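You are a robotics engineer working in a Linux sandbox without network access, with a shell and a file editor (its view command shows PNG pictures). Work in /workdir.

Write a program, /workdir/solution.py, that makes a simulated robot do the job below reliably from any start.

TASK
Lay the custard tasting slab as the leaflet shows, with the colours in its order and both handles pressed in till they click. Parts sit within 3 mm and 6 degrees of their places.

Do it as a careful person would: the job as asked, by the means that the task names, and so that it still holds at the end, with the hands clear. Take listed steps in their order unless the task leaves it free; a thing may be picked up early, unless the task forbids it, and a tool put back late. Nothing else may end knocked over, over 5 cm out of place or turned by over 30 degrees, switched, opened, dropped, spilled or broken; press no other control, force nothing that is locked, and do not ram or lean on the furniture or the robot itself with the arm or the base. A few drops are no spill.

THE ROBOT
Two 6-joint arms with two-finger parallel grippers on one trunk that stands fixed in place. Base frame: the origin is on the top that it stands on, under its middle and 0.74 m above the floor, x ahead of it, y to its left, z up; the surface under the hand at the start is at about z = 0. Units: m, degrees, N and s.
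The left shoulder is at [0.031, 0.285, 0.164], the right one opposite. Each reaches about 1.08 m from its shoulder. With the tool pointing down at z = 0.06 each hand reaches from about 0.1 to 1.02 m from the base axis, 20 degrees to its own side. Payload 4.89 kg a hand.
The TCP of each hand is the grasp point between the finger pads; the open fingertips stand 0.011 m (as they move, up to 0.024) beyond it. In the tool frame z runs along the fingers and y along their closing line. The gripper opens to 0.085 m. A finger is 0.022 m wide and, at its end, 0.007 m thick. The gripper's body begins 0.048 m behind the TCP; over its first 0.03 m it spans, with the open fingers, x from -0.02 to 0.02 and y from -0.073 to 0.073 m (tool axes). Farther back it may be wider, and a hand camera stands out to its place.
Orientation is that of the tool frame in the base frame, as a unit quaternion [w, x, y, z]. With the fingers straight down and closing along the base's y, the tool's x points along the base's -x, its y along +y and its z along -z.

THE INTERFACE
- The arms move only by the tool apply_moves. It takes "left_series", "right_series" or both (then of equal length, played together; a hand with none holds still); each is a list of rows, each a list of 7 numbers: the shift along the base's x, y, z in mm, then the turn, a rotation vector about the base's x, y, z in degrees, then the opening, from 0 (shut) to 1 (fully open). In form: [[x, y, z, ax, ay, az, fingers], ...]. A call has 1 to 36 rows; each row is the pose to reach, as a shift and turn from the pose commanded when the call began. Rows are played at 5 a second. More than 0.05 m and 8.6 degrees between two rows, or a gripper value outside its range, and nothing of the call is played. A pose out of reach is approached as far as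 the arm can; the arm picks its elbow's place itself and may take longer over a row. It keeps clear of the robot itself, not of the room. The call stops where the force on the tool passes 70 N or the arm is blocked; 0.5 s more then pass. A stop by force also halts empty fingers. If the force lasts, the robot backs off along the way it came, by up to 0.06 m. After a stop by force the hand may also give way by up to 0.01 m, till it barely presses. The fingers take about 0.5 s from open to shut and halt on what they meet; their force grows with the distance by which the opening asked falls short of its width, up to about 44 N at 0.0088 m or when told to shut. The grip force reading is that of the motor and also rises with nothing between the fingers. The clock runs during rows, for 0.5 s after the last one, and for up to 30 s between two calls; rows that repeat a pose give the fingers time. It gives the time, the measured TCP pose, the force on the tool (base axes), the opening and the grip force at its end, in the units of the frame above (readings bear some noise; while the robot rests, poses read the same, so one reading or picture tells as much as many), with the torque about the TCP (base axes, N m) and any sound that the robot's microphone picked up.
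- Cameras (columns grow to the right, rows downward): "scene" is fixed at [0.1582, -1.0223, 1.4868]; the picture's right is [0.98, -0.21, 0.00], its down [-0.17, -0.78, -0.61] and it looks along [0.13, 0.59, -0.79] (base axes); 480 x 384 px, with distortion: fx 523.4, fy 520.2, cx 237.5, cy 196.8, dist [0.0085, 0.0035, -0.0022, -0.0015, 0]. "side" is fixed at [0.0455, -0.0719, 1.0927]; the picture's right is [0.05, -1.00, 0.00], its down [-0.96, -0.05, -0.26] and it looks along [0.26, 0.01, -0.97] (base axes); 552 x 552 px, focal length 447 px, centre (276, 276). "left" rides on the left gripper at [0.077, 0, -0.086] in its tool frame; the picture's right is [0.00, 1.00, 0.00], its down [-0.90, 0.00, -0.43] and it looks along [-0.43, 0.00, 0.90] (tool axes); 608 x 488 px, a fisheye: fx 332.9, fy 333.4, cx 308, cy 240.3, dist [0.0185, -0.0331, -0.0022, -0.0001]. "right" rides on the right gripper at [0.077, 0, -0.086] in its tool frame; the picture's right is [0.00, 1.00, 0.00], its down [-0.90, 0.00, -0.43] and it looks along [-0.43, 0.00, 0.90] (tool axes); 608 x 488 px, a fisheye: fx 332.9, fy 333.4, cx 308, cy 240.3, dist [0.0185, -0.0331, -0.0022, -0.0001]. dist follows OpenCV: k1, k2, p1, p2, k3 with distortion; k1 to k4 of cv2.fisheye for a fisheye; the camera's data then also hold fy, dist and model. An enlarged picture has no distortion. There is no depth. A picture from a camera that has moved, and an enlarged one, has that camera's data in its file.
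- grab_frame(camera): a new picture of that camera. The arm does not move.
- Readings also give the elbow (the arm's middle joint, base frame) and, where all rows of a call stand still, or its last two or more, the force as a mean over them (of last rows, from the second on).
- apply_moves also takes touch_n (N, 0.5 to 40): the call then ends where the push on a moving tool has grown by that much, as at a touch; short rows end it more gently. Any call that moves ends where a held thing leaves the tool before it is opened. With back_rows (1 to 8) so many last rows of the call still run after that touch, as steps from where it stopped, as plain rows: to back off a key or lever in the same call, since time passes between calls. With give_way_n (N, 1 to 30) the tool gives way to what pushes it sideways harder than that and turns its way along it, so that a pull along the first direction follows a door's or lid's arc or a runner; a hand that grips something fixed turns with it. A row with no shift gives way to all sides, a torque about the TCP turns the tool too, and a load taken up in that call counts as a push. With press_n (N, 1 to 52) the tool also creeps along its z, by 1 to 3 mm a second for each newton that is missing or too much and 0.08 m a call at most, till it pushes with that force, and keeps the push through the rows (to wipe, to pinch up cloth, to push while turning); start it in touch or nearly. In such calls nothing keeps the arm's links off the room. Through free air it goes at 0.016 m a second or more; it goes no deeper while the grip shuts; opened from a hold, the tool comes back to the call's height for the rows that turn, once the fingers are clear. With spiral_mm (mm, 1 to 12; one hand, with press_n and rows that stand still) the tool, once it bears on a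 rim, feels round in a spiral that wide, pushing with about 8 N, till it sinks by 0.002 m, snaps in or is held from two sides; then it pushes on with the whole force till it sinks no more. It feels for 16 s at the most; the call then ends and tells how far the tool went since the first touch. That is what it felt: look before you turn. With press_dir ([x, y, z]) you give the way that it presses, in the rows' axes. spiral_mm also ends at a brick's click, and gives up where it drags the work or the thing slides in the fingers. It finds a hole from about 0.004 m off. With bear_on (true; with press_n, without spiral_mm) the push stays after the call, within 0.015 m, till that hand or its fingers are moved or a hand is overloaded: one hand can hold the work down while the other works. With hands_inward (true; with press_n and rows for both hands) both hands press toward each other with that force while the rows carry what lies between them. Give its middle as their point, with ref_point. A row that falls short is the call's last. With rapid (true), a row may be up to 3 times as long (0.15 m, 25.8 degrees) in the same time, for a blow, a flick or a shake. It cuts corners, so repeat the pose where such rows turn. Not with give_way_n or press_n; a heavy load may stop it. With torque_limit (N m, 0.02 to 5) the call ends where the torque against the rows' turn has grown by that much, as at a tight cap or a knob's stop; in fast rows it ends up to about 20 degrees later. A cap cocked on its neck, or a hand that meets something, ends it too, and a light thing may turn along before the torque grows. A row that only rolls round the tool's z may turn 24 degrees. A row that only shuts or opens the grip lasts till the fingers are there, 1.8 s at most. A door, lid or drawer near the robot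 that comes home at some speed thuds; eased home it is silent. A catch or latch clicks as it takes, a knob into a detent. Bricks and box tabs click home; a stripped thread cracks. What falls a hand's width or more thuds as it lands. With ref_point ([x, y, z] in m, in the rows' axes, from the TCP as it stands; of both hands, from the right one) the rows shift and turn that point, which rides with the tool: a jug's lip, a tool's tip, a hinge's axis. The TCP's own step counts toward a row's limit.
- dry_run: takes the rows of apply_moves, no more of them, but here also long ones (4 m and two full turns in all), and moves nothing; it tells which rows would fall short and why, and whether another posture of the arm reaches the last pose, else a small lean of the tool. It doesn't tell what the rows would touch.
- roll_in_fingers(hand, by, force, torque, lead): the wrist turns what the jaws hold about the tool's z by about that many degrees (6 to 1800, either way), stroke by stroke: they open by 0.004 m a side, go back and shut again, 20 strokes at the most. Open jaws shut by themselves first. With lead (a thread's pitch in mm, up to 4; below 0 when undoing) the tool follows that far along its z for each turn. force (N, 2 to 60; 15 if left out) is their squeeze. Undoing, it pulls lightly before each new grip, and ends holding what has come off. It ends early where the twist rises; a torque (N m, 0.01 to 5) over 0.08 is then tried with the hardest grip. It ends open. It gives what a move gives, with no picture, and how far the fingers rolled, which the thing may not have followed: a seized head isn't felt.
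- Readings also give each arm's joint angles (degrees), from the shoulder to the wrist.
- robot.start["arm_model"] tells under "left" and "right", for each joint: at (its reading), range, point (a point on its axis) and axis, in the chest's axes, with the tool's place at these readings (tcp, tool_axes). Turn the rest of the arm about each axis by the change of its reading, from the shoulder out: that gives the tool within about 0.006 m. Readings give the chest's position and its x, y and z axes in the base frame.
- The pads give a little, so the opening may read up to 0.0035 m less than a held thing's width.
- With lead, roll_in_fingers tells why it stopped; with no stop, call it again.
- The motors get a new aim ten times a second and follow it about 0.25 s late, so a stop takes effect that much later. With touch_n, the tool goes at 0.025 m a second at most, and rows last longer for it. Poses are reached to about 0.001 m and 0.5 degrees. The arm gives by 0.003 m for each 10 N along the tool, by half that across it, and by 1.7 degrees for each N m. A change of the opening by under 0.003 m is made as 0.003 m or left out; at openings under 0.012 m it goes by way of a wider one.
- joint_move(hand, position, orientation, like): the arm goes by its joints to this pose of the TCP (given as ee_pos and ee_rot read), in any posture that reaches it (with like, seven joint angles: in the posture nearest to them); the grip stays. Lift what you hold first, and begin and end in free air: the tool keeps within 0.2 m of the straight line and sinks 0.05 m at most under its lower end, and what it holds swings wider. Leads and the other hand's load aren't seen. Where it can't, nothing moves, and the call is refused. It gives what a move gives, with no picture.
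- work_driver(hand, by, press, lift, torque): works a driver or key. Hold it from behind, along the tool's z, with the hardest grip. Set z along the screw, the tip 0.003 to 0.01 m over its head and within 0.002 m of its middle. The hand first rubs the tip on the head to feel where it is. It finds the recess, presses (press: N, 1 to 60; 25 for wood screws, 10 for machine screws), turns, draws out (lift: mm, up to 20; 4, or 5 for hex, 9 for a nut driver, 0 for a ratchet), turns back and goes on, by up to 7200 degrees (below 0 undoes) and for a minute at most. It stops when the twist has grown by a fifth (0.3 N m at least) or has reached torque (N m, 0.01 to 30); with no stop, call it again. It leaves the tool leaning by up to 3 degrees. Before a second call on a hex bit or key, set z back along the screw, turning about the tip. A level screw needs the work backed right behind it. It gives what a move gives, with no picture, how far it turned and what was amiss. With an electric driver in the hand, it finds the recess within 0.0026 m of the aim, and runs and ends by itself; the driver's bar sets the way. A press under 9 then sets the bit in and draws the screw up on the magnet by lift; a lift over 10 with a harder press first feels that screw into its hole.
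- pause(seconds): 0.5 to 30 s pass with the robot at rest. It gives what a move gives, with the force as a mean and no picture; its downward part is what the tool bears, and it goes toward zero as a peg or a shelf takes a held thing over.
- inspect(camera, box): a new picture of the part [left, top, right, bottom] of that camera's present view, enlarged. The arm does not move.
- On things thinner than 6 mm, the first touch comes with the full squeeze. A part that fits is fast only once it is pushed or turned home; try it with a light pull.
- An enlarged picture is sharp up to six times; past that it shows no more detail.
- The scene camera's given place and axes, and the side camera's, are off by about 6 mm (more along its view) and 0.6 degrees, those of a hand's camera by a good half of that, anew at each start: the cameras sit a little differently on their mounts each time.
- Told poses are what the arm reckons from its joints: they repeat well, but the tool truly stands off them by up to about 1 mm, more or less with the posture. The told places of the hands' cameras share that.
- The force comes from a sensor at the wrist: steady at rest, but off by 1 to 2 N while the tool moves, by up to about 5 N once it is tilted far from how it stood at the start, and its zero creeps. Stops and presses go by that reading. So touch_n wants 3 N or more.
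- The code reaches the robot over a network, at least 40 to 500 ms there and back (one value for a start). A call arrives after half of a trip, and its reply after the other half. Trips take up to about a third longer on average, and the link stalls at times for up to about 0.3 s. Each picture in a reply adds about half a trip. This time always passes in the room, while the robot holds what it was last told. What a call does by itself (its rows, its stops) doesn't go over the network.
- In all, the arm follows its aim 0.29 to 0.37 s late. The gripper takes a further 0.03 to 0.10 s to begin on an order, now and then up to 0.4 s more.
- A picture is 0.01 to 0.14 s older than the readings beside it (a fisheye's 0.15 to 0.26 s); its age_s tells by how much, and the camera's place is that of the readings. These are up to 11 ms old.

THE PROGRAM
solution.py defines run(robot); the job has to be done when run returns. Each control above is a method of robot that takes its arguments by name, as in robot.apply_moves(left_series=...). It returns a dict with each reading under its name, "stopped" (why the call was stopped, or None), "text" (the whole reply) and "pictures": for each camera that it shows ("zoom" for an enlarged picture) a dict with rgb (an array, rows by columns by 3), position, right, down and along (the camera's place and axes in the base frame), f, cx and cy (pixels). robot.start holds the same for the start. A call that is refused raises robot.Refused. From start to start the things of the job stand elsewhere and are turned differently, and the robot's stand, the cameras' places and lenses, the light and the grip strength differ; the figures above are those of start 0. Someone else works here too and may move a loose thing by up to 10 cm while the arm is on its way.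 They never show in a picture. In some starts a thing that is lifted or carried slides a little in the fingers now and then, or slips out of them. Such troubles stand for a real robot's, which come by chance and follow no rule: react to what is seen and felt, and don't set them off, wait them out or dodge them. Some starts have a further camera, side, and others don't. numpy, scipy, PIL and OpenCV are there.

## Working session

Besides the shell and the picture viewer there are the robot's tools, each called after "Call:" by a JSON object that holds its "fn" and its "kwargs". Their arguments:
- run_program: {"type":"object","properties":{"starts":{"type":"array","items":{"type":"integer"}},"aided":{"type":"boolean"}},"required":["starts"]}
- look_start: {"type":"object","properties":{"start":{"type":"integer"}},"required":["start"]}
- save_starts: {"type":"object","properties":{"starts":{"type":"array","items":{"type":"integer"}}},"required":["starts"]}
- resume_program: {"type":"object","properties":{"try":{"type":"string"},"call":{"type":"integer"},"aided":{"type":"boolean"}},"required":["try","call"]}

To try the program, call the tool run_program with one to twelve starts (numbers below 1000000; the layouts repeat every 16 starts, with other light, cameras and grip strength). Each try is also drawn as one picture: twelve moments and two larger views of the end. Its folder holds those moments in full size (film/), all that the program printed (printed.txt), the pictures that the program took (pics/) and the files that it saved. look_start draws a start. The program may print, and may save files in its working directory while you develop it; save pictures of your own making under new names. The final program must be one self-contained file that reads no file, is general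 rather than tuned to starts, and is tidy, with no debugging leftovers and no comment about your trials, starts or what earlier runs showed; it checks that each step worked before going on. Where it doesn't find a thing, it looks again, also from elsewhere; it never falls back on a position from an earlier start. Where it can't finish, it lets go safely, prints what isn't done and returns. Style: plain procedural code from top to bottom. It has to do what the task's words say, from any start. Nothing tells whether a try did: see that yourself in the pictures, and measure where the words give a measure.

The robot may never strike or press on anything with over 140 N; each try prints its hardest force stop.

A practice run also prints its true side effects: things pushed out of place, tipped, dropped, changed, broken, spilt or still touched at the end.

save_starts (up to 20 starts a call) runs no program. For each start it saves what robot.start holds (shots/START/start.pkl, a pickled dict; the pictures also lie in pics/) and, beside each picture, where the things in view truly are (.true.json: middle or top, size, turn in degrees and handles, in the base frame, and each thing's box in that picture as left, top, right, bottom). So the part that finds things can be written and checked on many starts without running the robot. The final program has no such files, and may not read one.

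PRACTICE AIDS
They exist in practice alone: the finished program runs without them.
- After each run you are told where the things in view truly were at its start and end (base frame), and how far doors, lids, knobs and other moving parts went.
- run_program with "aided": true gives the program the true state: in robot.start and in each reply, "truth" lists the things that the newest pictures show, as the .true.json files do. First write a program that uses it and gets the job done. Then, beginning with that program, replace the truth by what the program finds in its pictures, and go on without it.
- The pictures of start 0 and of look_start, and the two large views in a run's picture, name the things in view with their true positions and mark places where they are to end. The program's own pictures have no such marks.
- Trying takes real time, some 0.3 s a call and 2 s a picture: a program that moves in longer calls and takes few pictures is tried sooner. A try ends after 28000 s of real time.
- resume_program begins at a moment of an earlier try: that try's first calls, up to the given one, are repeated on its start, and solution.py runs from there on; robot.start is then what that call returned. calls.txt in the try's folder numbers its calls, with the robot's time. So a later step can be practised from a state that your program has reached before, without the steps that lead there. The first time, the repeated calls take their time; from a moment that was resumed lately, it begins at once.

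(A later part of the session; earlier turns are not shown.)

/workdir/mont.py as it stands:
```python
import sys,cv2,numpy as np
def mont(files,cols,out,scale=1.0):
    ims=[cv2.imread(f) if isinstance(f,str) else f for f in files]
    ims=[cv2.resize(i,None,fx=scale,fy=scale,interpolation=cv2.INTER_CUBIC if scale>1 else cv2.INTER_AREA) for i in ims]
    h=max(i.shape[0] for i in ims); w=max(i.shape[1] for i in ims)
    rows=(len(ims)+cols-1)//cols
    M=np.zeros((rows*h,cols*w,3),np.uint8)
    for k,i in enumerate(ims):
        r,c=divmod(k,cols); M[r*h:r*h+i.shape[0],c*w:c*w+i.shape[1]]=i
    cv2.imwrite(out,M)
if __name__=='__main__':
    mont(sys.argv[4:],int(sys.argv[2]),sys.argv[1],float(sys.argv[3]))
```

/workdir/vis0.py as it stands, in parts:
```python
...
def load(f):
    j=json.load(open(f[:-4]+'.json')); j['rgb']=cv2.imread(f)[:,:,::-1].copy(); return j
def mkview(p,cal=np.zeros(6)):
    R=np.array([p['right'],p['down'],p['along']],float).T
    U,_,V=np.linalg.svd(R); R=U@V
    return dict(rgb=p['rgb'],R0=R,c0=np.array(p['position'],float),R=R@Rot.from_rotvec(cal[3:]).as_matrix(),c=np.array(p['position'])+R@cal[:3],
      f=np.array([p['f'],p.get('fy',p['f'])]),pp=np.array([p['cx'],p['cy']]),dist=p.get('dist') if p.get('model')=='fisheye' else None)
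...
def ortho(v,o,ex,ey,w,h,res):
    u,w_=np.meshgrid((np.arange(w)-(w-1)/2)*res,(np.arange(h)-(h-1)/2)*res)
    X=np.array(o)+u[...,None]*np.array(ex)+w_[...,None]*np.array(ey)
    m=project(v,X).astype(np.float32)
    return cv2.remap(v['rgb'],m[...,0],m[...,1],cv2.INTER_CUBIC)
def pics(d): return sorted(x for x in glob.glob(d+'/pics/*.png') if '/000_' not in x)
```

View /workdir/v/a.png

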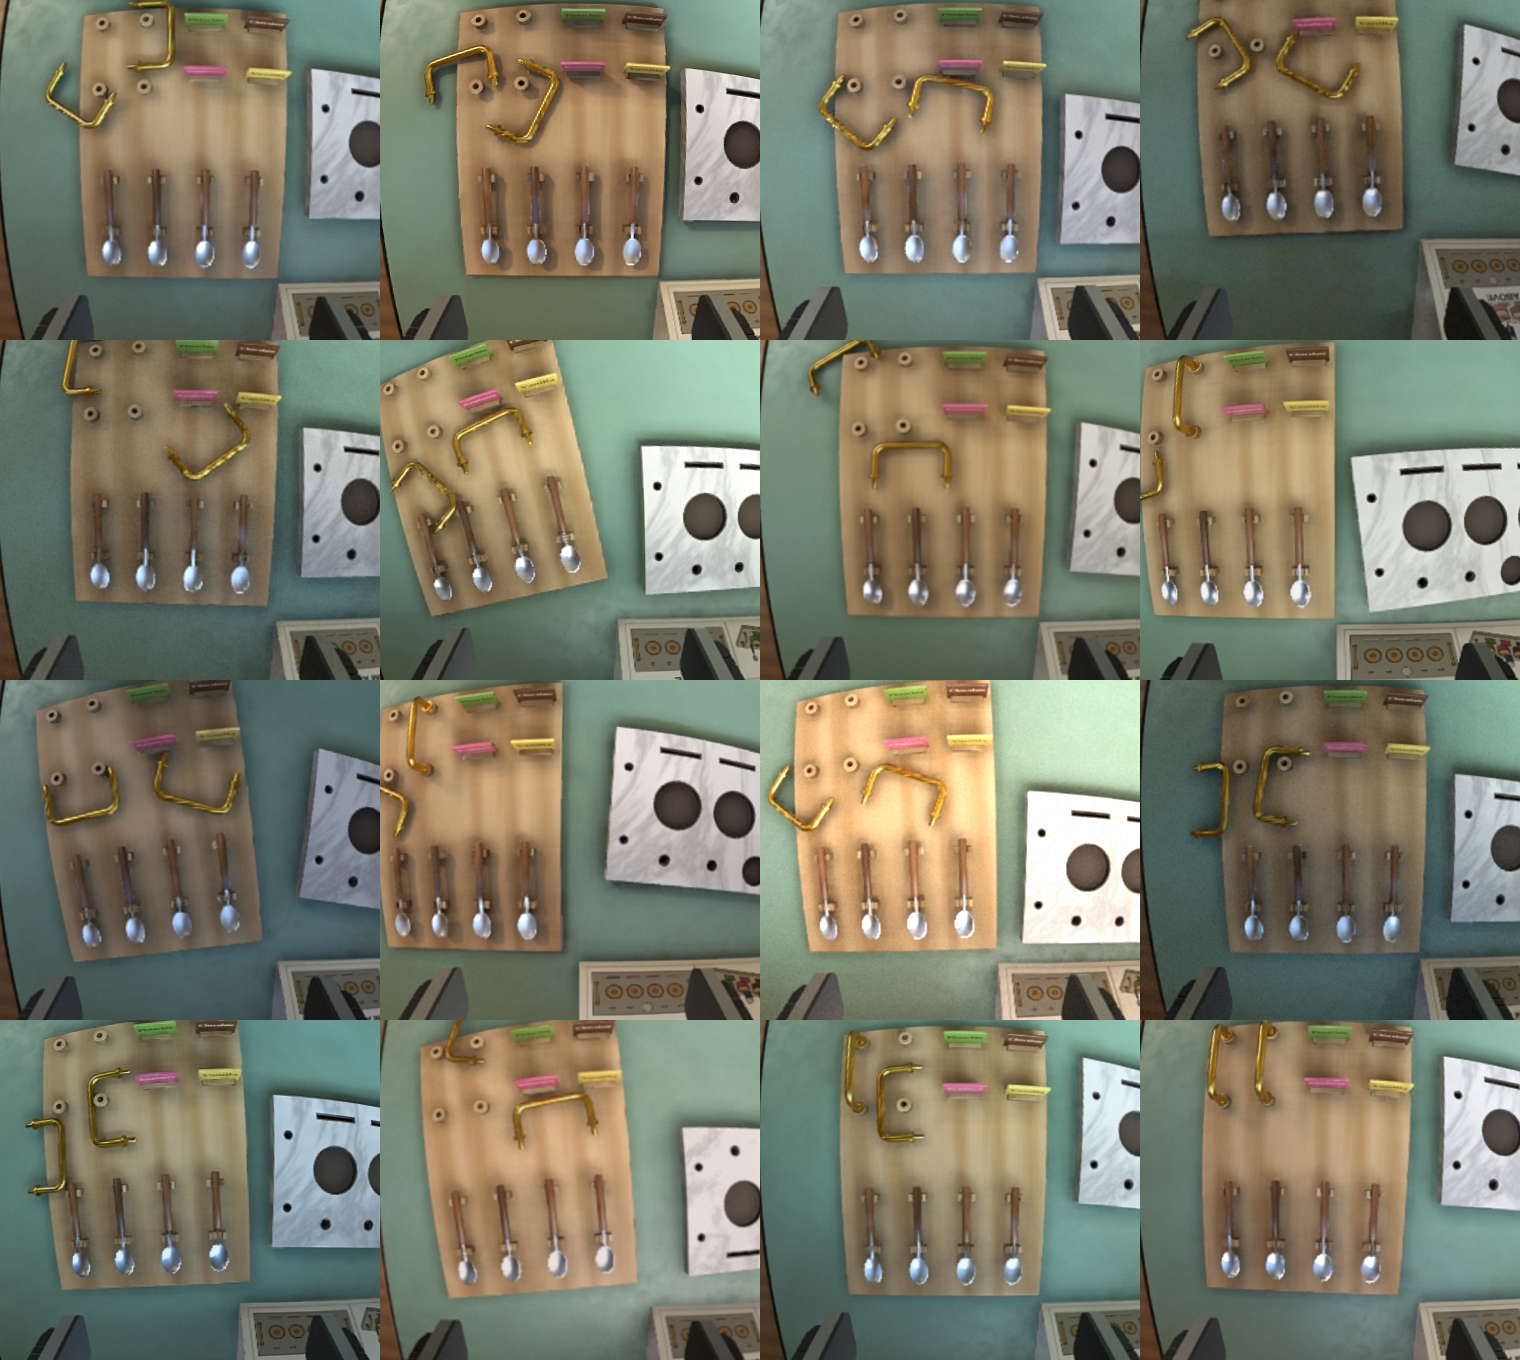

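View /workdir/v/b.png

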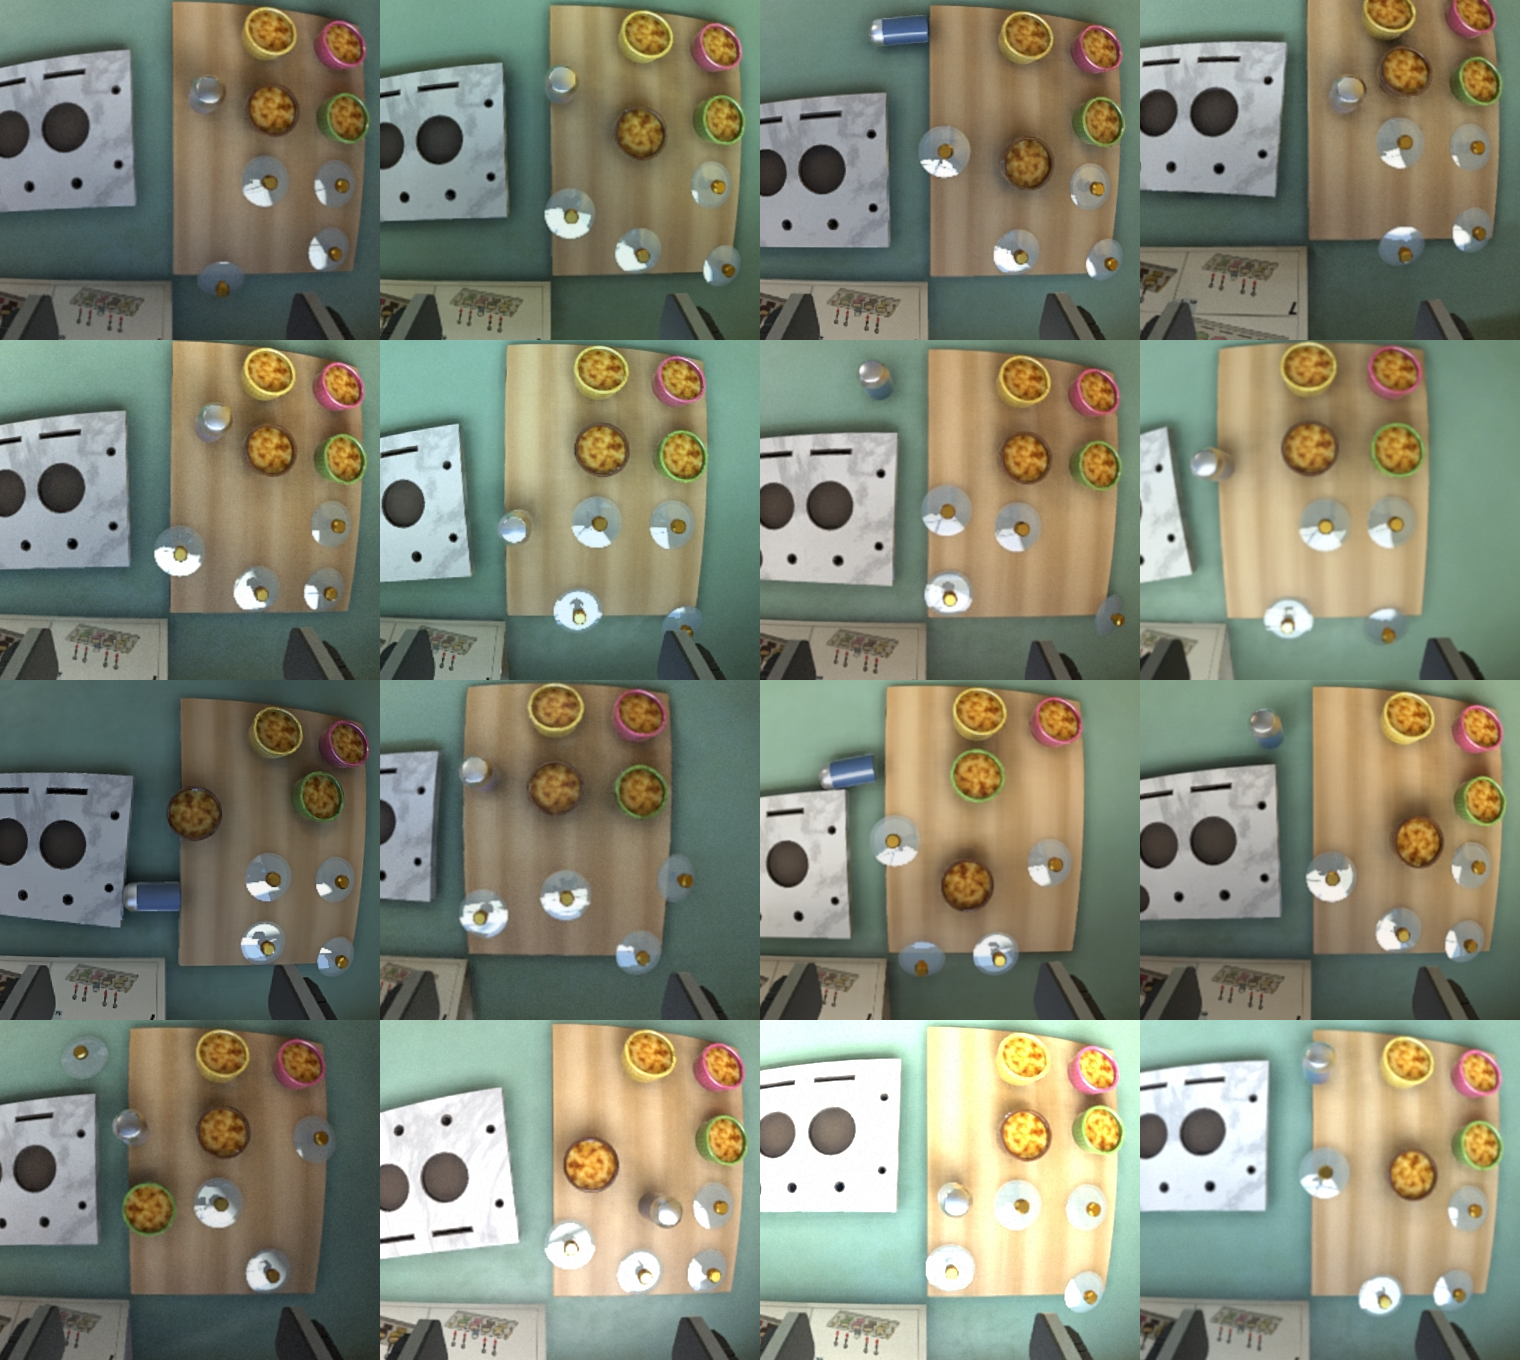

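```bash
mkdir -p /workdir/src && cd /workdir && cat > src/a_head.py <<'EOF'
"""Lays the custard tasting slab. Lengths are in metres, angles in degrees, poses are 4 x 4 matrices."""
import itertools

import cv2
import numpy as np
from scipy.optimize import linear_sum_assignment
from scipy.spatial.transform import Rotation

MM = 0.001
HANDS = ('left', 'right')
OTHER = {'left': 'right', 'right': 'left'}
SIDE = {'left': 1, 'right': -1}
X, Y, Z = np.eye(3)
rng = np.random.default_rng(0)


# ---------------------------------------------------------------- poses

def pose(position=(0, 0, 0), axes=np.eye(3)):
    T = np.eye(4)
    T[:3, :3], T[:3, 3] = axes, position
    return T


def shift(x=0, y=0, z=0):
    return pose((x, y, z))


def turn(axis, degrees=1):
    return pose(axes=cv2.Rodrigues(np.radians(np.multiply(axis, float(degrees))))[0])


def inverse(T):
    return pose(-T[:3, 3] @ T[:3, :3], T[:3, :3].T)


def apply(T, points):
    return np.asarray(points) @ T[:3, :3].T + T[:3, 3]


def unit(v):
    return v / (np.linalg.norm(v, axis=-1, keepdims=True) + 1e-12)


def cross(a, b):
    return np.array([a[1] * b[2] - a[2] * b[1], a[2] * b[0] - a[0] * b[2], a[0] * b[1] - a[1] * b[0]])


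def angle(a, b):
    return np.degrees(np.arccos(np.clip(unit(a) @ unit(b), -1, 1)))


def difference(A, B):
    """The shift and the rotation vector that take pose A to pose B, in the outer frame."""
    return B[:3, 3] - A[:3, 3], Rotation.from_matrix(B[:3, :3] @ A[:3, :3].T).as_rotvec(degrees=True)


def displaced(T, offset, rotation=(0, 0, 0)):
    return pose(T[:3, 3] + offset, turn(rotation)[:3, :3] @ T[:3, :3])

EOF
cat > src/b_kin.py <<'EOF'

# ---------------------------------------------------------------- the arms and grippers

UPPER_ARM, FOREARM, WRIST_OFFSET, WRIST, HAND_LENGTH = 0.425, 0.392, 0.134, 0.1, 0.242
JOINT_LOW = np.array([-160, -85, 10, -55, 20, -168])
JOINT_HIGH = np.array([160, 100, 161, 260, 160, 168])
FULL_GAP = 0.085
DOWN = turn(Y, 180)


def shoulder(hand):
    return np.array([0.06, 0.42 * SIDE[hand], 0.164])


def arm_plane(hand, swing):
    """The directions along the arm and along its elbow's axis, for a swing in radians."""
    c, s = np.cos(swing), np.sin(swing)
    return np.array([c, s, 0]), SIDE[hand] * np.array([s, -c, 0])


def forward(hand, joints):
    """The tool's pose, and the points from the shoulder to the wrist's centre."""
    s, q = SIDE[hand], np.radians(joints)
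    ahead, across = arm_plane(hand, -s * q[0])
    upper, fore, link = (np.sin(a) * ahead + np.cos(a) * Z for a in (q[1], q[1] + q[2], q[1] + q[2] - q[3] + np.pi / 2))
    chain = np.cumsum([shoulder(hand), UPPER_ARM * upper, FOREARM * fore, WRIST_OFFSET * across, WRIST * link], axis=0)
    z = np.cos(q[4]) * across + s * np.sin(q[4]) * cross(link, across)
    x = -np.cos(q[5]) * link + s * np.sin(q[5]) * cross(z, link)
    return pose(chain[-1] + HAND_LENGTH * z, np.array([x, cross(z, x), z]).T), chain


def solve(hand, T):
    """The joint angles that reach a pose with the elbow up, or None."""
    s, x, z = SIDE[hand], T[:3, 0], T[:3, 2]
    wrist = T[:3, 3] - HAND_LENGTH * z - shoulder(hand)
    radius = np.hypot(wrist[0], wrist[1])
    if radius <= WRIST_OFFSET:
        return None
    swing = np.arctan2(wrist[1], wrist[0]) + s * np.arcsin(WRIST_OFFSET / radius)
    ahead, across = arm_plane(hand, swing)
    link = s * unit(cross(across, z))
    out, up = (wrist - WRIST * link) @ ahead, (wrist - WRIST * link)[2]
    bend = (out ** 2 + up ** 2 - UPPER_ARM ** 2 - FOREARM ** 2) / (2 * UPPER_ARM * FOREARM)
    if abs(bend) > 1:
        return None
    elbow = np.arccos(bend)
    lift = np.arctan2(out, up) - np.arctan2(FOREARM * np.sin(elbow), UPPER_ARM + FOREARM * bend)
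    pitch = lift + elbow + np.pi / 2 - np.arctan2(link @ ahead, link[2]) % (2 * np.pi)
    roll = np.arctan2(s * cross(link, x) @ z, -link @ x)
    return np.degrees([-s * swing, lift, elbow, pitch, np.arccos(np.clip(z @ across, -1, 1)), roll])


def fingertip(gap):
    """How far the fingertips stand beyond the TCP."""
    return np.sqrt(0.057 ** 2 - (gap / 2 - 0.006) ** 2) - 0.033

EOF
python - <<'EOF'
exec(open('/workdir/src/a_head.py').read()); exec(open('/workdir/src/b_kin.py').read())
import pickle
for k in (0,3,7):
    s=pickle.load(open(f'/workdir/shots/{k}/start.pkl','rb'))
    for h in HANDS:
        q=np.delete(s[h+'_joint angles'],2); r=s[h+'_ee_rot']
        T=pose(s[h+'_ee_pos'],Rotation.from_quat(r,scalar_first=True).as_matrix())
        print(q,solve(h,T).round(1),[x.round(3) for x in difference(T,forward(h,q)[0])])
print(s.keys())
for i in range(3):
    q=rng.uniform([-60,-30,60,20,40,-170],[60,50,140,170,140,170]); print((solve('left',forward('left',q)[0])-q).round(3),(solve('right',forward('right',q)[0])-q).round(3))
EOF
cat runs/007_start16/calls.txt | head -5; python - <<'EOF'
import pickle
s=pickle.load(open('/workdir/shots/0/start.pkl','rb')); print(s['text'][:1500]); print(s['arm_model']['right'])
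EOF
```

```text
[12.1 15.  83.9 98.9 90.  12.1] [12.1 14.9 84.  98.9 90.  12.2] [array([ 0., -0., -0.]), array([-0.   , -0.   , -0.115])]
[-6.9 -0.4 99.9 99.5 89.9 -6.8] [-6.8 -0.3 99.9 99.5 89.9 -6.8] [array([-0., -0.,  0.]), array([-0.015, -0.012, -0.1  ])]
[ 2.6 13.  86.7 99.7 89.9  2.6] [ 2.6 13.  86.7 99.7 89.9  2.6] [array([ 0., -0.,  0.]), array([ 0.015,  0.005, -0.   ])]
[-13.2   4.2  90.9  95.1  90.  -13.2] [-13.2   4.2  90.9  95.1  90.  -13.2] [array([ 0., -0.,  0.]), array([ 0.,  0., -0.])]
[  7.   10.1  92.1 102.2  90.    7. ] [  7.   10.1  92.1 102.3  90.    7. ] [array([-0., -0., -0.]), array([-0.   ,  0.115, -0.   ])]
[ -6.6  -4.5 105.8 101.2  90.   -6.7] [ -6.6  -4.6 105.8 101.2  90.   -6.8] [array([-0.,  0., -0.]), array([ 0.011,  0.099, -0.015])]
dict_keys(['stopped', 'text', 't', 'left_ee_pos', 'left_ee_rot', 'left_contact_force', 'left_ft_torque', 'left_grip_width', 'left_finger_force', 'left_joint angles', 'left_elbow', 'right_ee_pos', 'right_ee_rot', 'right_contact_force', 'right_ft_torque', 'right_grip_width', 'right_finger_force', 'right_joint angles', 'right_elbow', 'chest position', 'chest axes', 'pictures', 'arm_model'])
[0. 0. 0. 0. 0. 0.] [0. 0. 0. 0. 0. 0.]
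[ 0.  0. -0. -0.  0.  0.] [ 0.  0. -0. -0.  0.  0.]
[0. 0. 0. 0. 0. 0.] [0. 0. 0. 0. 0. 0.]
1 2.5 s apply_moves
2 4.9 s apply_moves
3 7.7 s apply_moves
4 8.1 s inspect
5 8.8 s grab_frame
t: 0.0
left_ee_pos: [0.6155, 0.164, 0.2719]
left_ee_rot: [0.0, -0.001, 1.0, 0.0]
left_contact_force: [0.0, 0.0, 0.0]
left_ft_torque: [0.0, 0.0, 0.0]
left_grip_width: 0.0853
left_finger_force: 0.0
left_joint angles: [12.1, 15.0, 0.0, 83.9, 98.9, 90.0, 12.1]
left_elbow: [0.1661, 0.3899, 0.5748]
right_ee_pos: [0.5567, -0.3442, 0.2821]
right_ee_rot: [0.0, 0.0, 1.0, 0.001]
right_contact_force: [0.0, 0.0, 0.0]
right_ft_torque: [0.0, 0.0, 0.0]
right_grip_width: 0.0853
right_finger_force: 0.1
right_joint angles: [-6.9, -0.4, 0.0, 99.9, 99.5, 89.9, -6.8]
right_elbow: [0.0579, -0.413, 0.5892]
chest position: [0.0, 0.0, 0.164]
chest axes: [[1.0, 0.0004, 0.0], [-0.0004, 1.0, 0.0], [0.0, 0.0, 1.0]]
{'at': [-6.85, -0.37, 0.0, 99.89, 99.55, 89.93, -6.84], 'range': [[-170.0, 170.0], [-95.0, 112.0], [0.0, 0.0], [2.0, 164.0], [-66.0, 273.0], [-170.0, 170.0], [-175.0, 175.0]], 'point': [[0.06, -0.42, 0.0], [0.0765, -0.283, 0.0], [0.0765, -0.283, 0.0], [0.0581, -0.4127, 0.425], [0.442, -0.4588, 0.3602], [0.4571, -0.3328, 0.3602], [0.5564, -0.3446, 0.2602]], 'axis': [[0.0, 0.0, 1.0], [0.1193, 0.9929, 0.0], [0.0, 0.0, 0.0], [0.1193, 0.9929, 0.0], [-0.1193, -0.9929, 0.0], [-0.9929, 0.1193, -0.0004], [0.0005, 0.0011, -1.0]], 'slides': [False, False, False, False, False, False, False], 'tcp': [0.5565, -0.3444, 0.1182], 'tool_axes': [[-1.0, 0.0001, -0.0005], [0.0001, 1.0, 0.0011], [0.0005, 0.0011, -1.0]]}
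```

```bash
cd /workdir && cat > src/t_phys1.py <<'EOF'
S={}
def tool(h):
    r=S['r']; return pose(r[h+'_ee_pos'],Rotation.from_quat(r[h+'_ee_rot'],scalar_first=True).as_matrix())
def joints(h): return np.delete(S['r'][h+'_joint angles'],2)
def show(r,h):
    for l in r['text'].split('\n'):
        if not l.startswith(('left_','right_','chest','t:','truth')) and len(l)<300: print('   |',l)
def play(h,poses,**kw):
    while poses:
        T0=tool(h); rows=[]
        for T in poses[:36]:
            d,r=difference(T0,T)
            if rows and np.linalg.norm(r)>150: break
            rows.append([*map(float,d*1000),*map(float,r),S[h]/FULL_GAP])
        poses=poses[len(rows):]
        S['r']=r=S['robot'].apply_moves(**{h+'_series':rows},**kw); show(r,h)
        if r['stopped']: print('stopped',r['stopped']); break
    return r
def line(h,T,step=.03,**kw):
    T0=tool(h); d,r=difference(T0,T); n=int(max(np.linalg.norm(d)/step,np.linalg.norm(r)/7))+1
    return play(h,[displaced(T0,d*k/n,r*k/n) for k in range(1,n+1)],**kw)
def travel(h,T,zmin=.16):
    T0=tool(h); q0,q1=joints(h),solve(h,T); n=int(max(np.abs(q1-q0).sum()/8,np.linalg.norm(T0[:3,3]-T[:3,3])/.025))+4
    P=[]
    for t in np.arange(1,n+1)/n:
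        A=forward(h,q0+(q1-q0)*t)[0]; A[:3,3]=T0[:3,3]*(1-t)+T[:3,3]*t
        A[2,3]+=max(0,zmin-A[2,3])*min(1,3*t,3-3*t); P.append(A)
    P[-1]=T
    play(h,P); d,r=difference(tool(h),T); print('travel',h,q1.round(),(d*1000).round(1),r.round(1))
def grip(h,gap):
    S[h]=gap; S['r']=r=S['robot'].apply_moves(**{h+'_series':[[0,0,0,0,0,0,gap/FULL_GAP]]}); show(r,h)
    print('grip',h,gap,r[h+'_grip_width'],r[h+'_finger_force'],r[h+'_contact_force'],r['t'])
def gp(tip,approach,closing,w):
    a,c=unit(np.array(approach,float)),unit(np.array(closing,float)); return pose(np.array(tip)-a*fingertip(w),np.array([cross(c,a),c,a]).T)
def snap(h,box=(158,90,458,390)): return S['robot'].inspect(camera=h,box=list(box))['pictures']['zoom']
def rep(h,name,G=None):
    r=S['r']; print(name,r['t'],r[h+'_ee_pos'],r[h+'_contact_force'],r[h+'_ft_torque'],r[h+'_grip_width'],'' if G is None else ((tool(h)@inverse(G))[:3,3]*1000).round(1))
def place(h,G,D,gap):
    travel(h,shift(z=.05)@D@G); snap(h)
    line(h,shift(z=.004)@D@G); rep(h,'above',G)
    line(h,shift(z=-.025)@D@G,step=.003,touch_n=4); rep(h,'touch',G)
    S['r']=S['robot'].pause(seconds=.5); rep(h,'rest',G)
    grip(h,gap); rep(h,'open',G); line(h,tool(h)@shift(z=-.08)); snap(h)
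def pick(h,G,P,gap):
    S[h]=gap; travel(h,P@G@shift(z=-.07)); snap(h); line(h,P@G,touch_n=8); rep(h,'at',G); grip(h,0); line(h,shift(z=.06)@tool(h)); rep(h,'lifted',G); snap(h)
def run(robot):
    S.update(robot=robot,r=robot.start,left=FULL_GAP,right=FULL_GAP)
    slab=shift(.334,.055,.022)@turn(Z,-91)
    travel('right',shift(.4,-.4,.2)@DOWN)
    G=gp((0,0,.012),-Z,Y,.056)
    pick('left',G,shift(.38,.389,.009)@turn(Z,-45),.08); place('left',G,slab@shift(-.035,-.004,0),.07)
    G=gp((0,0,.016),-Z,Y,.016)
    pick('left',G,shift(.381,.296,.009)@turn(Z,-90),.04); place('left',G,slab@shift(-.035,-.004,.028),.03)
    travel('left',shift(.4,.35,.2)@DOWN)
    G=gp((0,0,.02),-Z,Y,.003)
    pick('right',G,shift(.289,-.184,.009)@turn(Z,-92),.02); place('right',G,slab@shift(-.105,-.064,0),.015)
    P=shift(.443,-.307,.024)@turn(Z,-2)@pose(axes=np.array([-Y,-Z,X]).T)
    G1=gp((0,.008,-.025),Y,X,.009); G2=gp((0,0,-.007),-Z,Y,.009)
    pick('right',G1,P,.025)
    H=pose((.22,0,.14),np.array([X,unit(Y-Z),unit(Y+Z)]).T)
    print(solve('right',H@G1),solve('left',H@G2))
    travel('right',H@G1); S['left']=.028; travel('left',H@G2@shift(z=-.09)); snap('left'); snap('right')
    line('left',H@G2,touch_n=6); rep('left','at',G2); rep('right','giver',G1); snap('left'); snap('right')
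    grip('left',0); rep('right','giver',G1); grip('right',.025); rep('left','taker',G2)
    line('right',tool('right')@shift(z=-.07)); snap('left'); snap('right')
    travel('right',shift(.4,-.4,.2)@DOWN)
    place('left',G2,slab@shift(-.058,.058,.0545),.024)
    travel('left',shift(.25,.11,.13)@turn(Y,-20)@DOWN); snap('left')
EOF
cat src/a_head.py src/b_kin.py src/t_phys1.py > solution.py
```

```text
(no output)
```

Call:
{"fn": "run_program", "kwargs": {"starts": [16], "aided": true}}

```text
start 16: the program ran to its end; ended at 163 s after 73 calls; force stops 0; side effects: none; picture: runs/008_start16/film.png
truly, at the start (base frame, m): marble slab middle [0.334, 0.055, 0.011], turned -91.0 degrees; yellow custard pot middle [0.253, 0.384, 0.027], turned -90.0 degrees; yellow flavour tag middle [0.289, -0.184, 0.027], turned -92.0 degrees; brown custard pot middle [0.38, 0.389, 0.027], turned -30.0 degrees; brown flavour tag middle [0.229, -0.181, 0.027], turned -92.0 degrees; pink custard pot middle [0.253, 0.472, 0.027], turned -90.0 degrees; pink flavour tag middle [0.286, -0.249, 0.027], turned -92.0 degrees; green custard pot middle [0.34, 0.472, 0.027], turned -90.0 degrees; green flavour tag middle [0.226, -0.246, 0.027], turned -92.0 degrees; glass lid middle [0.416, 0.472, 0.024], turned -90.0 degrees; glass lid middle [0.52, 0.464, 0.024], turned 21.0 degrees; glass lid middle [0.381, 0.296, 0.024], turned 97.0 degrees; glass lid middle [0.526, 0.368, 0.024], turned -172.0 degrees; tasting spoon middle [0.447, -0.201, 0.024], turned -92.0 degrees; tasting spoon middle [0.445, -0.254, 0.024], turned -92.0 degrees; tasting spoon middle [0.443, -0.307, 0.024], turned -92.0 degrees
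truly, at the end (base frame, m): marble slab middle [0.334, 0.055, 0.011], turned -91.0 degrees; yellow custard pot middle [0.253, 0.384, 0.027], turned -90.0 degrees; yellow flavour tag middle [0.274, 0.161, 0.031], turned -91.0 degrees; brown custard pot middle [0.331, 0.09, 0.032], turned -76.0 degrees; brown flavour tag middle [0.229, -0.181, 0.027], turned -92.0 degrees; pink custard pot middle [0.253, 0.472, 0.027], turned -90.0 degrees; pink flavour tag middle [0.286, -0.249, 0.027], turned -92.0 degrees; green custard pot middle [0.34, 0.472, 0.027], turned -90.0 degrees; green flavour tag middle [0.226, -0.246, 0.027], turned -92.0 degrees; glass lid middle [0.416, 0.472, 0.024], turned -90.0 degrees; glass lid middle [0.52, 0.464, 0.024], turned 21.0 degrees; glass lid middle [0.331, 0.09, 0.059], turned 96.0 degrees; glass lid middle [0.526, 0.368, 0.024], turned -172.0 degrees; tasting spoon middle [0.448, -0.201, 0.024], turned -92.0 degrees; tasting spoon middle [0.445, -0.254, 0.024], turned -92.0 degrees; tasting spoon middle [0.443, -0.307, 0.024], turned -92.0 degrees
[0.0, -350.0]
lifted 104.1 [0.4017, -0.2576, 0.1672] [-0.2, 0.5, 0.2] [-0.08, -0.02, 0.0] 0.0 [ 426.4 -253.4  151.2]
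[ 24.43998685 -12.60611971 155.40709912 165.27781093  49.92823735
 122.72910544] [ 28.00709418 -12.56660873 152.09312447 164.6803683   51.36938331
  36.94958156]
   | right joints allow a turn about the tool's z of: [50.0, -290.0]
travel right [ 24. -13. 155. 165.  50. 123.] [-0.5 -0.1 -0.1] [0.  0.2 0.2]
   | left joints allow a turn about the tool's z of: [190.0, -150.0]
travel left [ 13. -41. 149. 120.  46.  18.] [ 0.1 -0.2  0.4] [-0.1  0.1 -0. ]
   | left joints allow a turn about the tool's z of: [210.0, -130.0]
at 122.5 [0.2199, 0.0121, 0.1523] [-0.6, 1.0, 1.1] [0.01, -0.01, 0.08] 0.0273 [2.199e+02 1.000e-01 1.403e+02]
giver 122.5 [0.2202, -0.029, 0.1338] [2.3, 1.0, 0.5] [-0.19, 0.28, 0.25] 0.0 [220.2  -0.  140.2]
   | left joints allow a turn about the tool's z of: [210.0, -130.0]
grip left 0 0.0 26.9 [-0.6, 1.1, 0.5] 125.2
giver 125.2 [0.2202, -0.029, 0.1338] [2.5, 1.1, 0.6] [-0.2, 0.3, 0.27] 0.0 [220.2  -0.  140.2]
   | right joints allow a turn about the tool's z of: [50.0, -290.0]
grip right 0.025 0.0248 0.0 [2.4, 1.1, 0.3] 126.6
taker 126.6 [0.2199, 0.012, 0.1523] [-0.7, 1.4, 0.8] [-0.07, -0.02, 0.09] 0.0 [219.9  -0.  140.3]
   | right joints allow a turn about the tool's z of: [60.0, -280.0]
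   | right joints allow a turn about the tool's z of: [190.0, -150.0]
travel right [-20. -22. 129. 107.  90. -20.] [-0.1 -0.3 -0.2] [ 0.   0.3 -0.2]
   | left joints allow a turn about the tool's z of: [110.0, -240.0]
travel left [ 26.  -0. 122. 121.  90. -65.] [-0.2 -0.4  0.3] [-0.1  0.1  0.1]
   | left joints allow a turn about the tool's z of: [110.0, -240.0]
above 147.2 [0.3923, 0.1117, 0.0979] [0.4, 0.4, 0.4] [-0.06, 0.06, 0.0] 0.0 [392.3 111.8  80.9]
   | left joints allow a turn about the tool's z of: [110.0, -240.0]
touch 150.2 [0.3935, 0.1118, 0.0685] [0.2, -0.4, 0.4] [0.05, 0.03, 0.02] 0.0 [393.4 111.8  51.5]
rest 151.7 [0.3935, 0.1118, 0.0686] [0.1, -0.1, 0.4] [0.0, 0.02, 0.02] 0.0 [393.4 111.8  51.6]
   | left joints allow a turn about the tool's z of: [110.0, -240.0]
grip left 0.024 0.0239 0.0 [-0.3, -0.2, 0.7] 153.1
open 153.1 [0.3935, 0.1118, 0.0685] [-0.3, -0.2, 0.7] [0.03, -0.05, 0.03] 0.0239 [393.4 111.8  51.5]
   | left joints allow a turn about the tool's z of: [110.0, -240.0]
   | left joints allow a turn about the tool's z of: [220.0, -130.0]
travel left [ 47. -14. 143. 142. 104.  45.] [-0.4 -0.5  0.9] [ 0.1 -0.1 -0.1]
```

```bash
cd /workdir && grep -v "joints allow" runs/008_start16/printed.txt | head -48; python -c "
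from vis0 import *
from mont import mont
F=pics('runs/008_start16'); print(len(F))
mont(F[:14],5,'v/a.png',0.5)"
```

```text
travel right [-20. -22. 129. 107.  90. -20.] [ 0.3  0.6 -0.2] [ 0.1  0.2 -0.1]
travel left [-19. -19. 142. 123.  90. -64.] [ 0.1  0.6 -0. ] [-0.1 -0.3  0. ]
at 13.8 [0.38, 0.3893, 0.0407] [-0.2, 0.2, 0.2] [-0.03, -0.02, 0.0] 0.0804 [380.1 389.1   9.1]
grip left 0 0.0552 36.3 [0.2, 0.0, 0.2] 15.8
lifted 17.4 [0.3796, 0.3894, 0.1007] [-0.4, 0.0, -2.0] [-0.01, -0.03, -0.01] 0.0552 [379.7 389.2  69.1]
travel left [ 32.  -0. 129. 128.  90. -59.] [0.3 0.3 0.4] [ 0.1  0.2 -0. ]
above 24.4 [0.3314, 0.0905, 0.0576] [0.2, 0.6, -0.6] [-0.07, 0.04, 0.0] 0.0552 [331.4  90.6  26. ]
   | stopped in row 6 (left hand): the force on the tool changed by as much as was asked; the commanded pose now lies on the row's line, as far along as the tool got
stopped stopped in row 6 (left hand): the force on the tool changed by as much as was asked; the commanded pose now lies on the row's line, as far along as the tool got
touch 26.6 [0.3309, 0.0906, 0.0459] [-0.5, -0.1, 1.0] [-0.01, -0.05, 0.01] 0.0552 [330.9  90.7  14.3]
rest 28.0 [0.3309, 0.0906, 0.0459] [-0.4, 0.6, 0.8] [-0.09, -0.04, 0.02] 0.0552 [330.9  90.7  14.3]
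grip left 0.07 0.0699 0.0 [-0.6, 0.3, 0.7] 29.4
open 29.4 [0.3309, 0.0906, 0.0458] [-0.6, 0.3, 0.7] [-0.05, -0.07, 0.01] 0.0699 [330.9  90.7  14.2]
travel left [ -2. -15. 138. 123.  90. -92.] [-0.1  0.2  0.6] [ 0.1 -0.2  0. ]
at 40.3 [0.3811, 0.2957, 0.0496] [0.1, 0.1, 0.3] [-0.02, 0.04, -0.01] 0.0399 [381.1 295.7   9.6]
grip left 0 0.0155 35.7 [0.1, 0.4, 0.6] 41.8
lifted 43.4 [0.3806, 0.2957, 0.1092] [0.2, 0.0, -1.2] [-0.03, 0.04, -0.02] 0.0155 [380.6 295.7  69.2]
travel left [ 32.  -4. 126. 122.  90. -59.] [-0.2  0.2  0.5] [ 0.   0.  -0.2]
above 50.1 [0.3306, 0.0911, 0.0949] [0.3, -0.1, -0.6] [0.03, 0.04, 0.0] 0.0155 [330.9  91.   54.9]
   | stopped in row 6 (left hand): the force on the tool changed by as much as was asked; the commanded pose now lies on the row's line, as far along as the tool got
stopped stopped in row 6 (left hand): the force on the tool changed by as much as was asked; the commanded pose now lies on the row's line, as far along as the tool got
touch 52.2 [0.3312, 0.0901, 0.0846] [0.2, 0.3, 0.1] [-0.08, 0.0, 0.02] 0.0155 [331.2  90.1  44.6]
rest 53.6 [0.3312, 0.0902, 0.0846] [0.2, 0.0, 0.1] [-0.03, 0.03, 0.02] 0.0155 [331.2  90.2  44.6]
grip left 0.03 0.0304 0.1 [-0.1, 0.1, 0.4] 55.0
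open 55.0 [0.3311, 0.0902, 0.0845] [-0.1, 0.1, 0.4] [-0.01, -0.01, 0.01] 0.0304 [331.1  90.2  44.5]
travel left [-11. -21. 129. 108.  90. -11.] [-0.1  0.1  0.8] [ 0.2 -0.3 -0.2]
travel right [ 22. -19. 140. 121.  90. 114.] [0.4 0.  0.4] [-0.2  0.1 -0.1]
at 73.4 [0.2897, -0.184, 0.0532] [-0.1, -0.2, 0.6] [0.04, -0.01, 0.03] 0.0199 [ 289.6 -183.9    9.4]
grip right 0 0.0027 30.3 [-1.1, -0.1, 0.7] 74.9
lifted 76.6 [0.2896, -0.184, 0.1133] [-0.3, -0.1, -0.6] [0.02, -0.04, 0.0] 0.0027 [ 289.5 -183.9   69.5]
travel right [ 57.  23.  97. 120.  90. 148.] [ 0.2 -0.5  0.2] [ 0.2 -0.   0.1]
above 84.9 [0.272, 0.1604, 0.0702] [-0.1, 0.2, 0.3] [-0.01, -0.02, 0.02] 0.0027 [271.9 160.2  26.4]
   | stopped in row 7 (right hand): the force on the tool changed by as much as was asked; the commanded pose now lies on the row's line, as far along as the tool got
stopped stopped in row 7 (right hand): the force on the tool changed by as much as was asked; the commanded pose now lies on the row's line, as far along as the tool got
touch 87.2 [0.2725, 0.1611, 0.0576] [0.2, 0.1, 1.2] [0.02, -0.05, 0.02] 0.0027 [272.6 161.1  13.8]
rest 88.6 [0.2725, 0.1611, 0.0577] [0.1, 0.3, 1.2] [-0.03, -0.03, 0.02] 0.0027 [272.6 161.1  13.9]
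grip right 0.015 0.0147 0.0 [0.0, 0.1, 0.2] 90.0
open 90.0 [0.2713, 0.161, 0.0575] [0.0, 0.1, 0.2] [-0.01, 0.01, 0.0] 0.0147 [271.4 161.   13.7]
   | right hand out of reach, approached as far as the arm can: row 22 (row 22: joint 6 at its end (1 is at the shoulder); short by 0.018 m and 4.0 degrees)
travel right [ -3.  -9. 135. 126.  90. 179.] [ 23.  -72.4 -26. ] [ -0.7   0.1 -15. ]
   | right hand out of reach, approached as far as the arm can: row 2 (row 2: joint 6 at its end (1 is at the shoulder); short by 0.011 m and 2.0 degrees)
at 101.0 [0.4023, -0.2576, 0.1078] [0.2, 0.6, 0.5] [-0.08, 0.04, 0.02] 0.0248 [ 427.  -253.4   91.8]
grip right 0 0.0 29.4 [-0.2, 0.7, 0.7] 102.4
lifted 104.1 [0.4017, -0.2576, 0.1672] [-0.2, 0.5, 0.2] [-0.08, -0.02, 0.0] 0.0 [ 426.4 -253.4  151.2]
[ 24.43998685 -12.60611971 155.40709912 165.27781093  49.92823735
 122.72910544] [ 28.00709418 -12.56660873 152.09312447 164.6803683   51.36938331
  36.94958156]
travel right [ 24. -13. 155. 165.  50. 123.] [-0.5 -0.1 -0.1] [0.  0.2 0.2]
23
```

View /workdir/v/a.png

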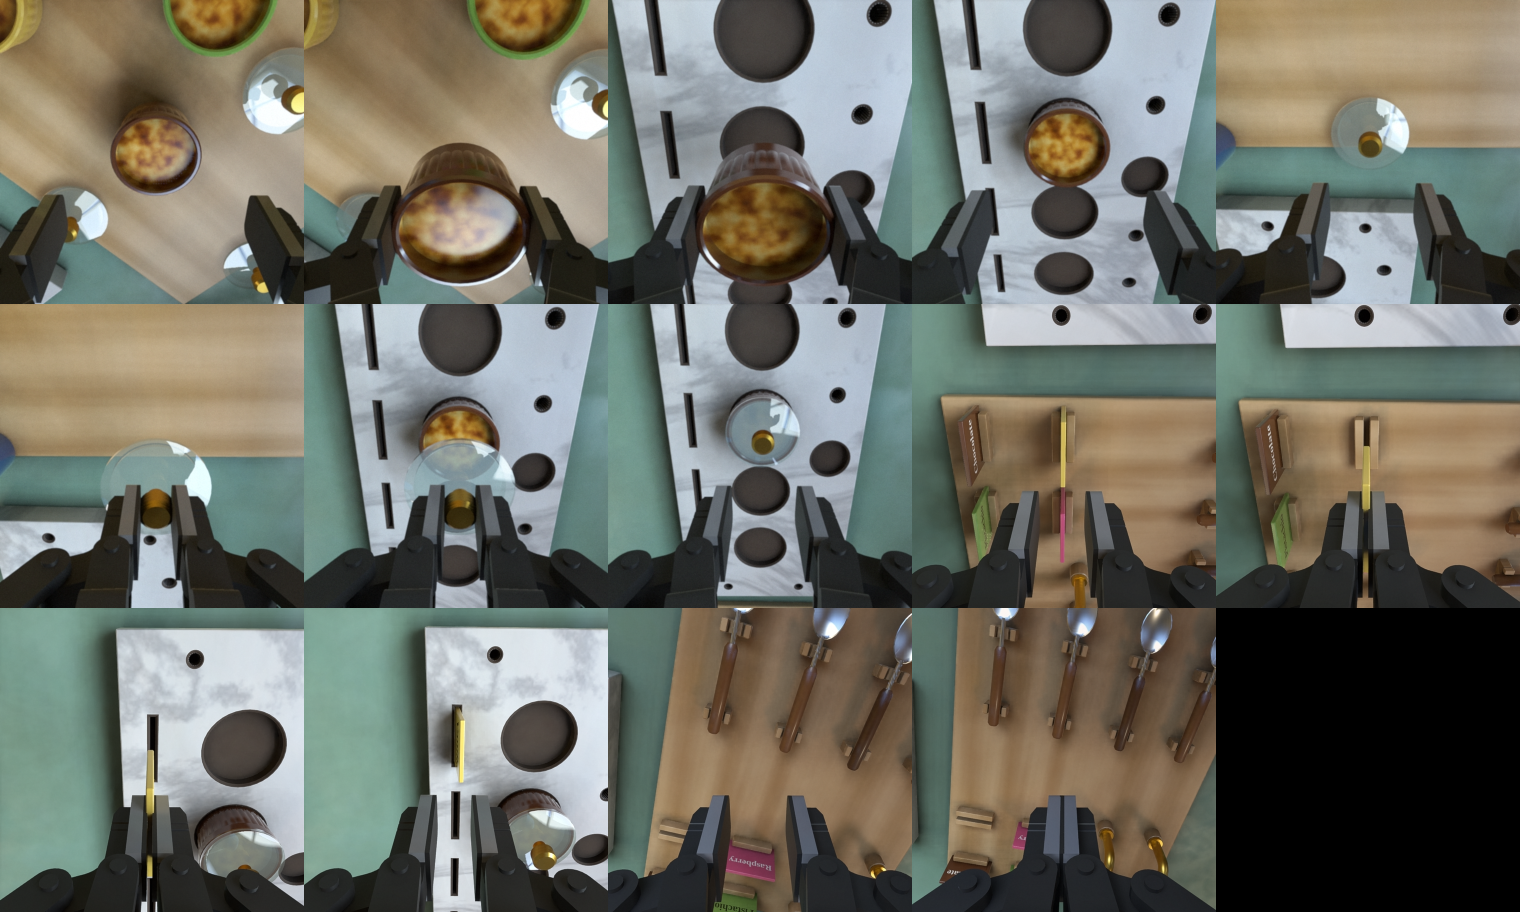

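```bash
cd /workdir && python -c "
from vis0 import *
from mont import mont
F=pics('runs/007_start16'); cal=np.load('cal16.npy')[1,:6]
o=[]
for i in (30,31):
  for z in (0.056,0.02):
    v=mkview(load(F[i]),cal); im=ortho(v,(0.26,-0.335,z),(0,-1,0),(-1,0,0),400,560,0.00025)[:,:,::-1].copy()
    for k in range(0,560,40): cv2.line(im,(0,k),(399,k),(255,255,0) if k!=280 else (0,0,255),1)
    for k in range(0,400,40): cv2.line(im,(k,0),(k,559),(255,255,0) if k!=200 else (0,0,255),1)
    o.append(im)
mont(o,4,'v/a.png',1)"
```

```text
(no output)
```

View /workdir/v/a.png

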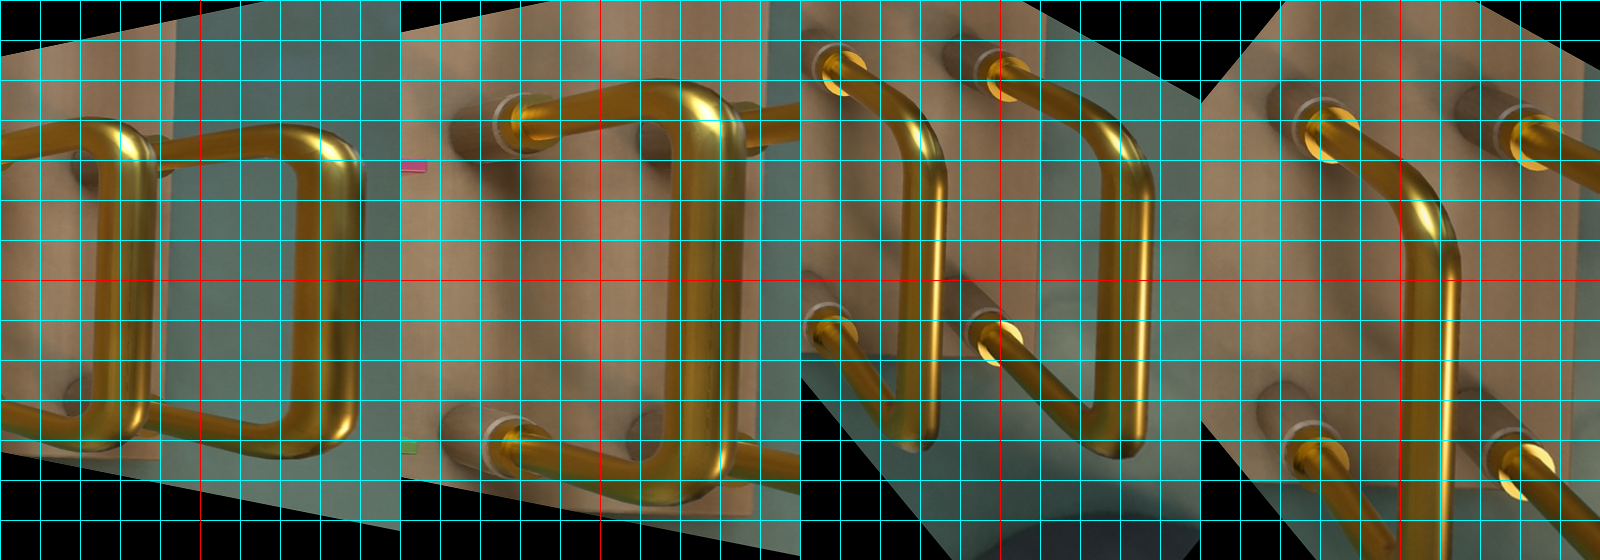

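```bash
cd /workdir && python - <<'EOF'
s=open('src/t_phys1.py').read()
s=s[:s.index('def run(robot)')].replace("'t:','truth')","'t:','truth','left joints','right joints','stopped in')")
open('src/t_base.py','w').write(s)
open('src/t_phys2.py','w').write('''
def press(h,G,D,f):
    line(h,shift(z=-.01)@tool(h),step=.003,touch_n=f); rep(h,'press %d'%f,G)
def run(robot):
    S.update(robot=robot,r=robot.start,left=FULL_GAP,right=FULL_GAP)
    slab=shift(.334,.055,.022)@turn(Z,-91)
    travel('left',shift(.4,.35,.2)@DOWN)
    travel('right',shift(.4,-.4,.2)@DOWN)
    res=[]
    for k in range(70):
        while True:
            T=pose(rng.uniform([.13,-.55,.03],[.3,-.2,.15]))@turn(unit(np.r_[rng.normal(size=2),0]),rng.uniform(0,35))@DOWN
            q=solve('right',T)
            if q is not None and 146<q[2]<166 and abs(q[5])<160: break
        T0=tool('right'); d,r=difference(T0,T)
        t=robot.dry_run(right_series=[[*map(float,d*1000*f),*map(float,r*f),1] for f in (.2,.4,.6,.8,1)])['text']
        W=forward('right',q)[1]-shoulder('right')
        res.append((np.hypot(*W[4,:2]),q.round(),W[2].round(3),W[4].round(3),'ok' if 'every row' in t else t[t.rfind('row 5'):][:70]))
    for x in sorted(res,key=lambda x:x[0]): print('RR %.3f'%x[0],*x[1:])
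    G=turn(Y,0)@gp((0,0,-.009),-Z,X,.009)
    G=turn(X,-15)@G
    P=shift(.259,-.3157,.056)@turn(Z,-92)
    print(solve('right',P@G))
    pick('right',G,P,.03)
    D=slab@shift(.162,0,.036)
    travel('right',shift(z=.04)@D@G); snap('right',(108,40,508,440))
    line('right',shift(z=.018)@D@G); rep('right','above',G)
    line('right',shift(z=-.01)@D@G,step=.003,touch_n=4); rep('right','touch',G); snap('right',(108,40,508,440))
    for f in (6,8,10,15,20): press('right',G,D,f)
    S['r']=robot.pause(seconds=.5); rep('right','rest',G)
    grip('right',.03); line('right',tool('right')@shift(z=-.08)); snap('right')
    P=shift(.443,-.307,.024)@turn(Z,-2)@pose(axes=np.array([-Y,-Z,X]).T)
    G1=gp((0,.008,-.025),Y,-X,.009); G2=gp((0,0,-.007),-Z,Y,.009)
    pick('right',G1,P,.025)
    H=pose((.22,0,.14),np.array([X,unit(Y-Z),unit(Y+Z)]).T)
    print(solve('right',H@G1),solve('left',H@G2))
    travel('right',H@G1); S['left']=.028; travel('left',H@G2@shift(z=-.09)); snap('left'); snap('right')
    line('left',H@G2,touch_n=6); rep('left','at',G2); rep('right','giver',G1); snap('left'); snap('right')
    grip('left',0); rep('right','giver',G1); grip('right',.025); rep('left','taker',G2)
    line('right',tool('right')@shift(z=-.07)); snap('left'); snap('right')
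    travel('right',shift(.4,-.4,.2)@DOWN)
    place('left',G2,slab@shift(-.058,.058,.0545),.024)
    travel('left',shift(.25,.11,.13)@turn(Y,-20)@DOWN); snap('left')
''')
EOF
cat src/a_head.py src/b_kin.py src/t_base.py src/t_phys2.py > solution.py
```

```text
(no output)
```

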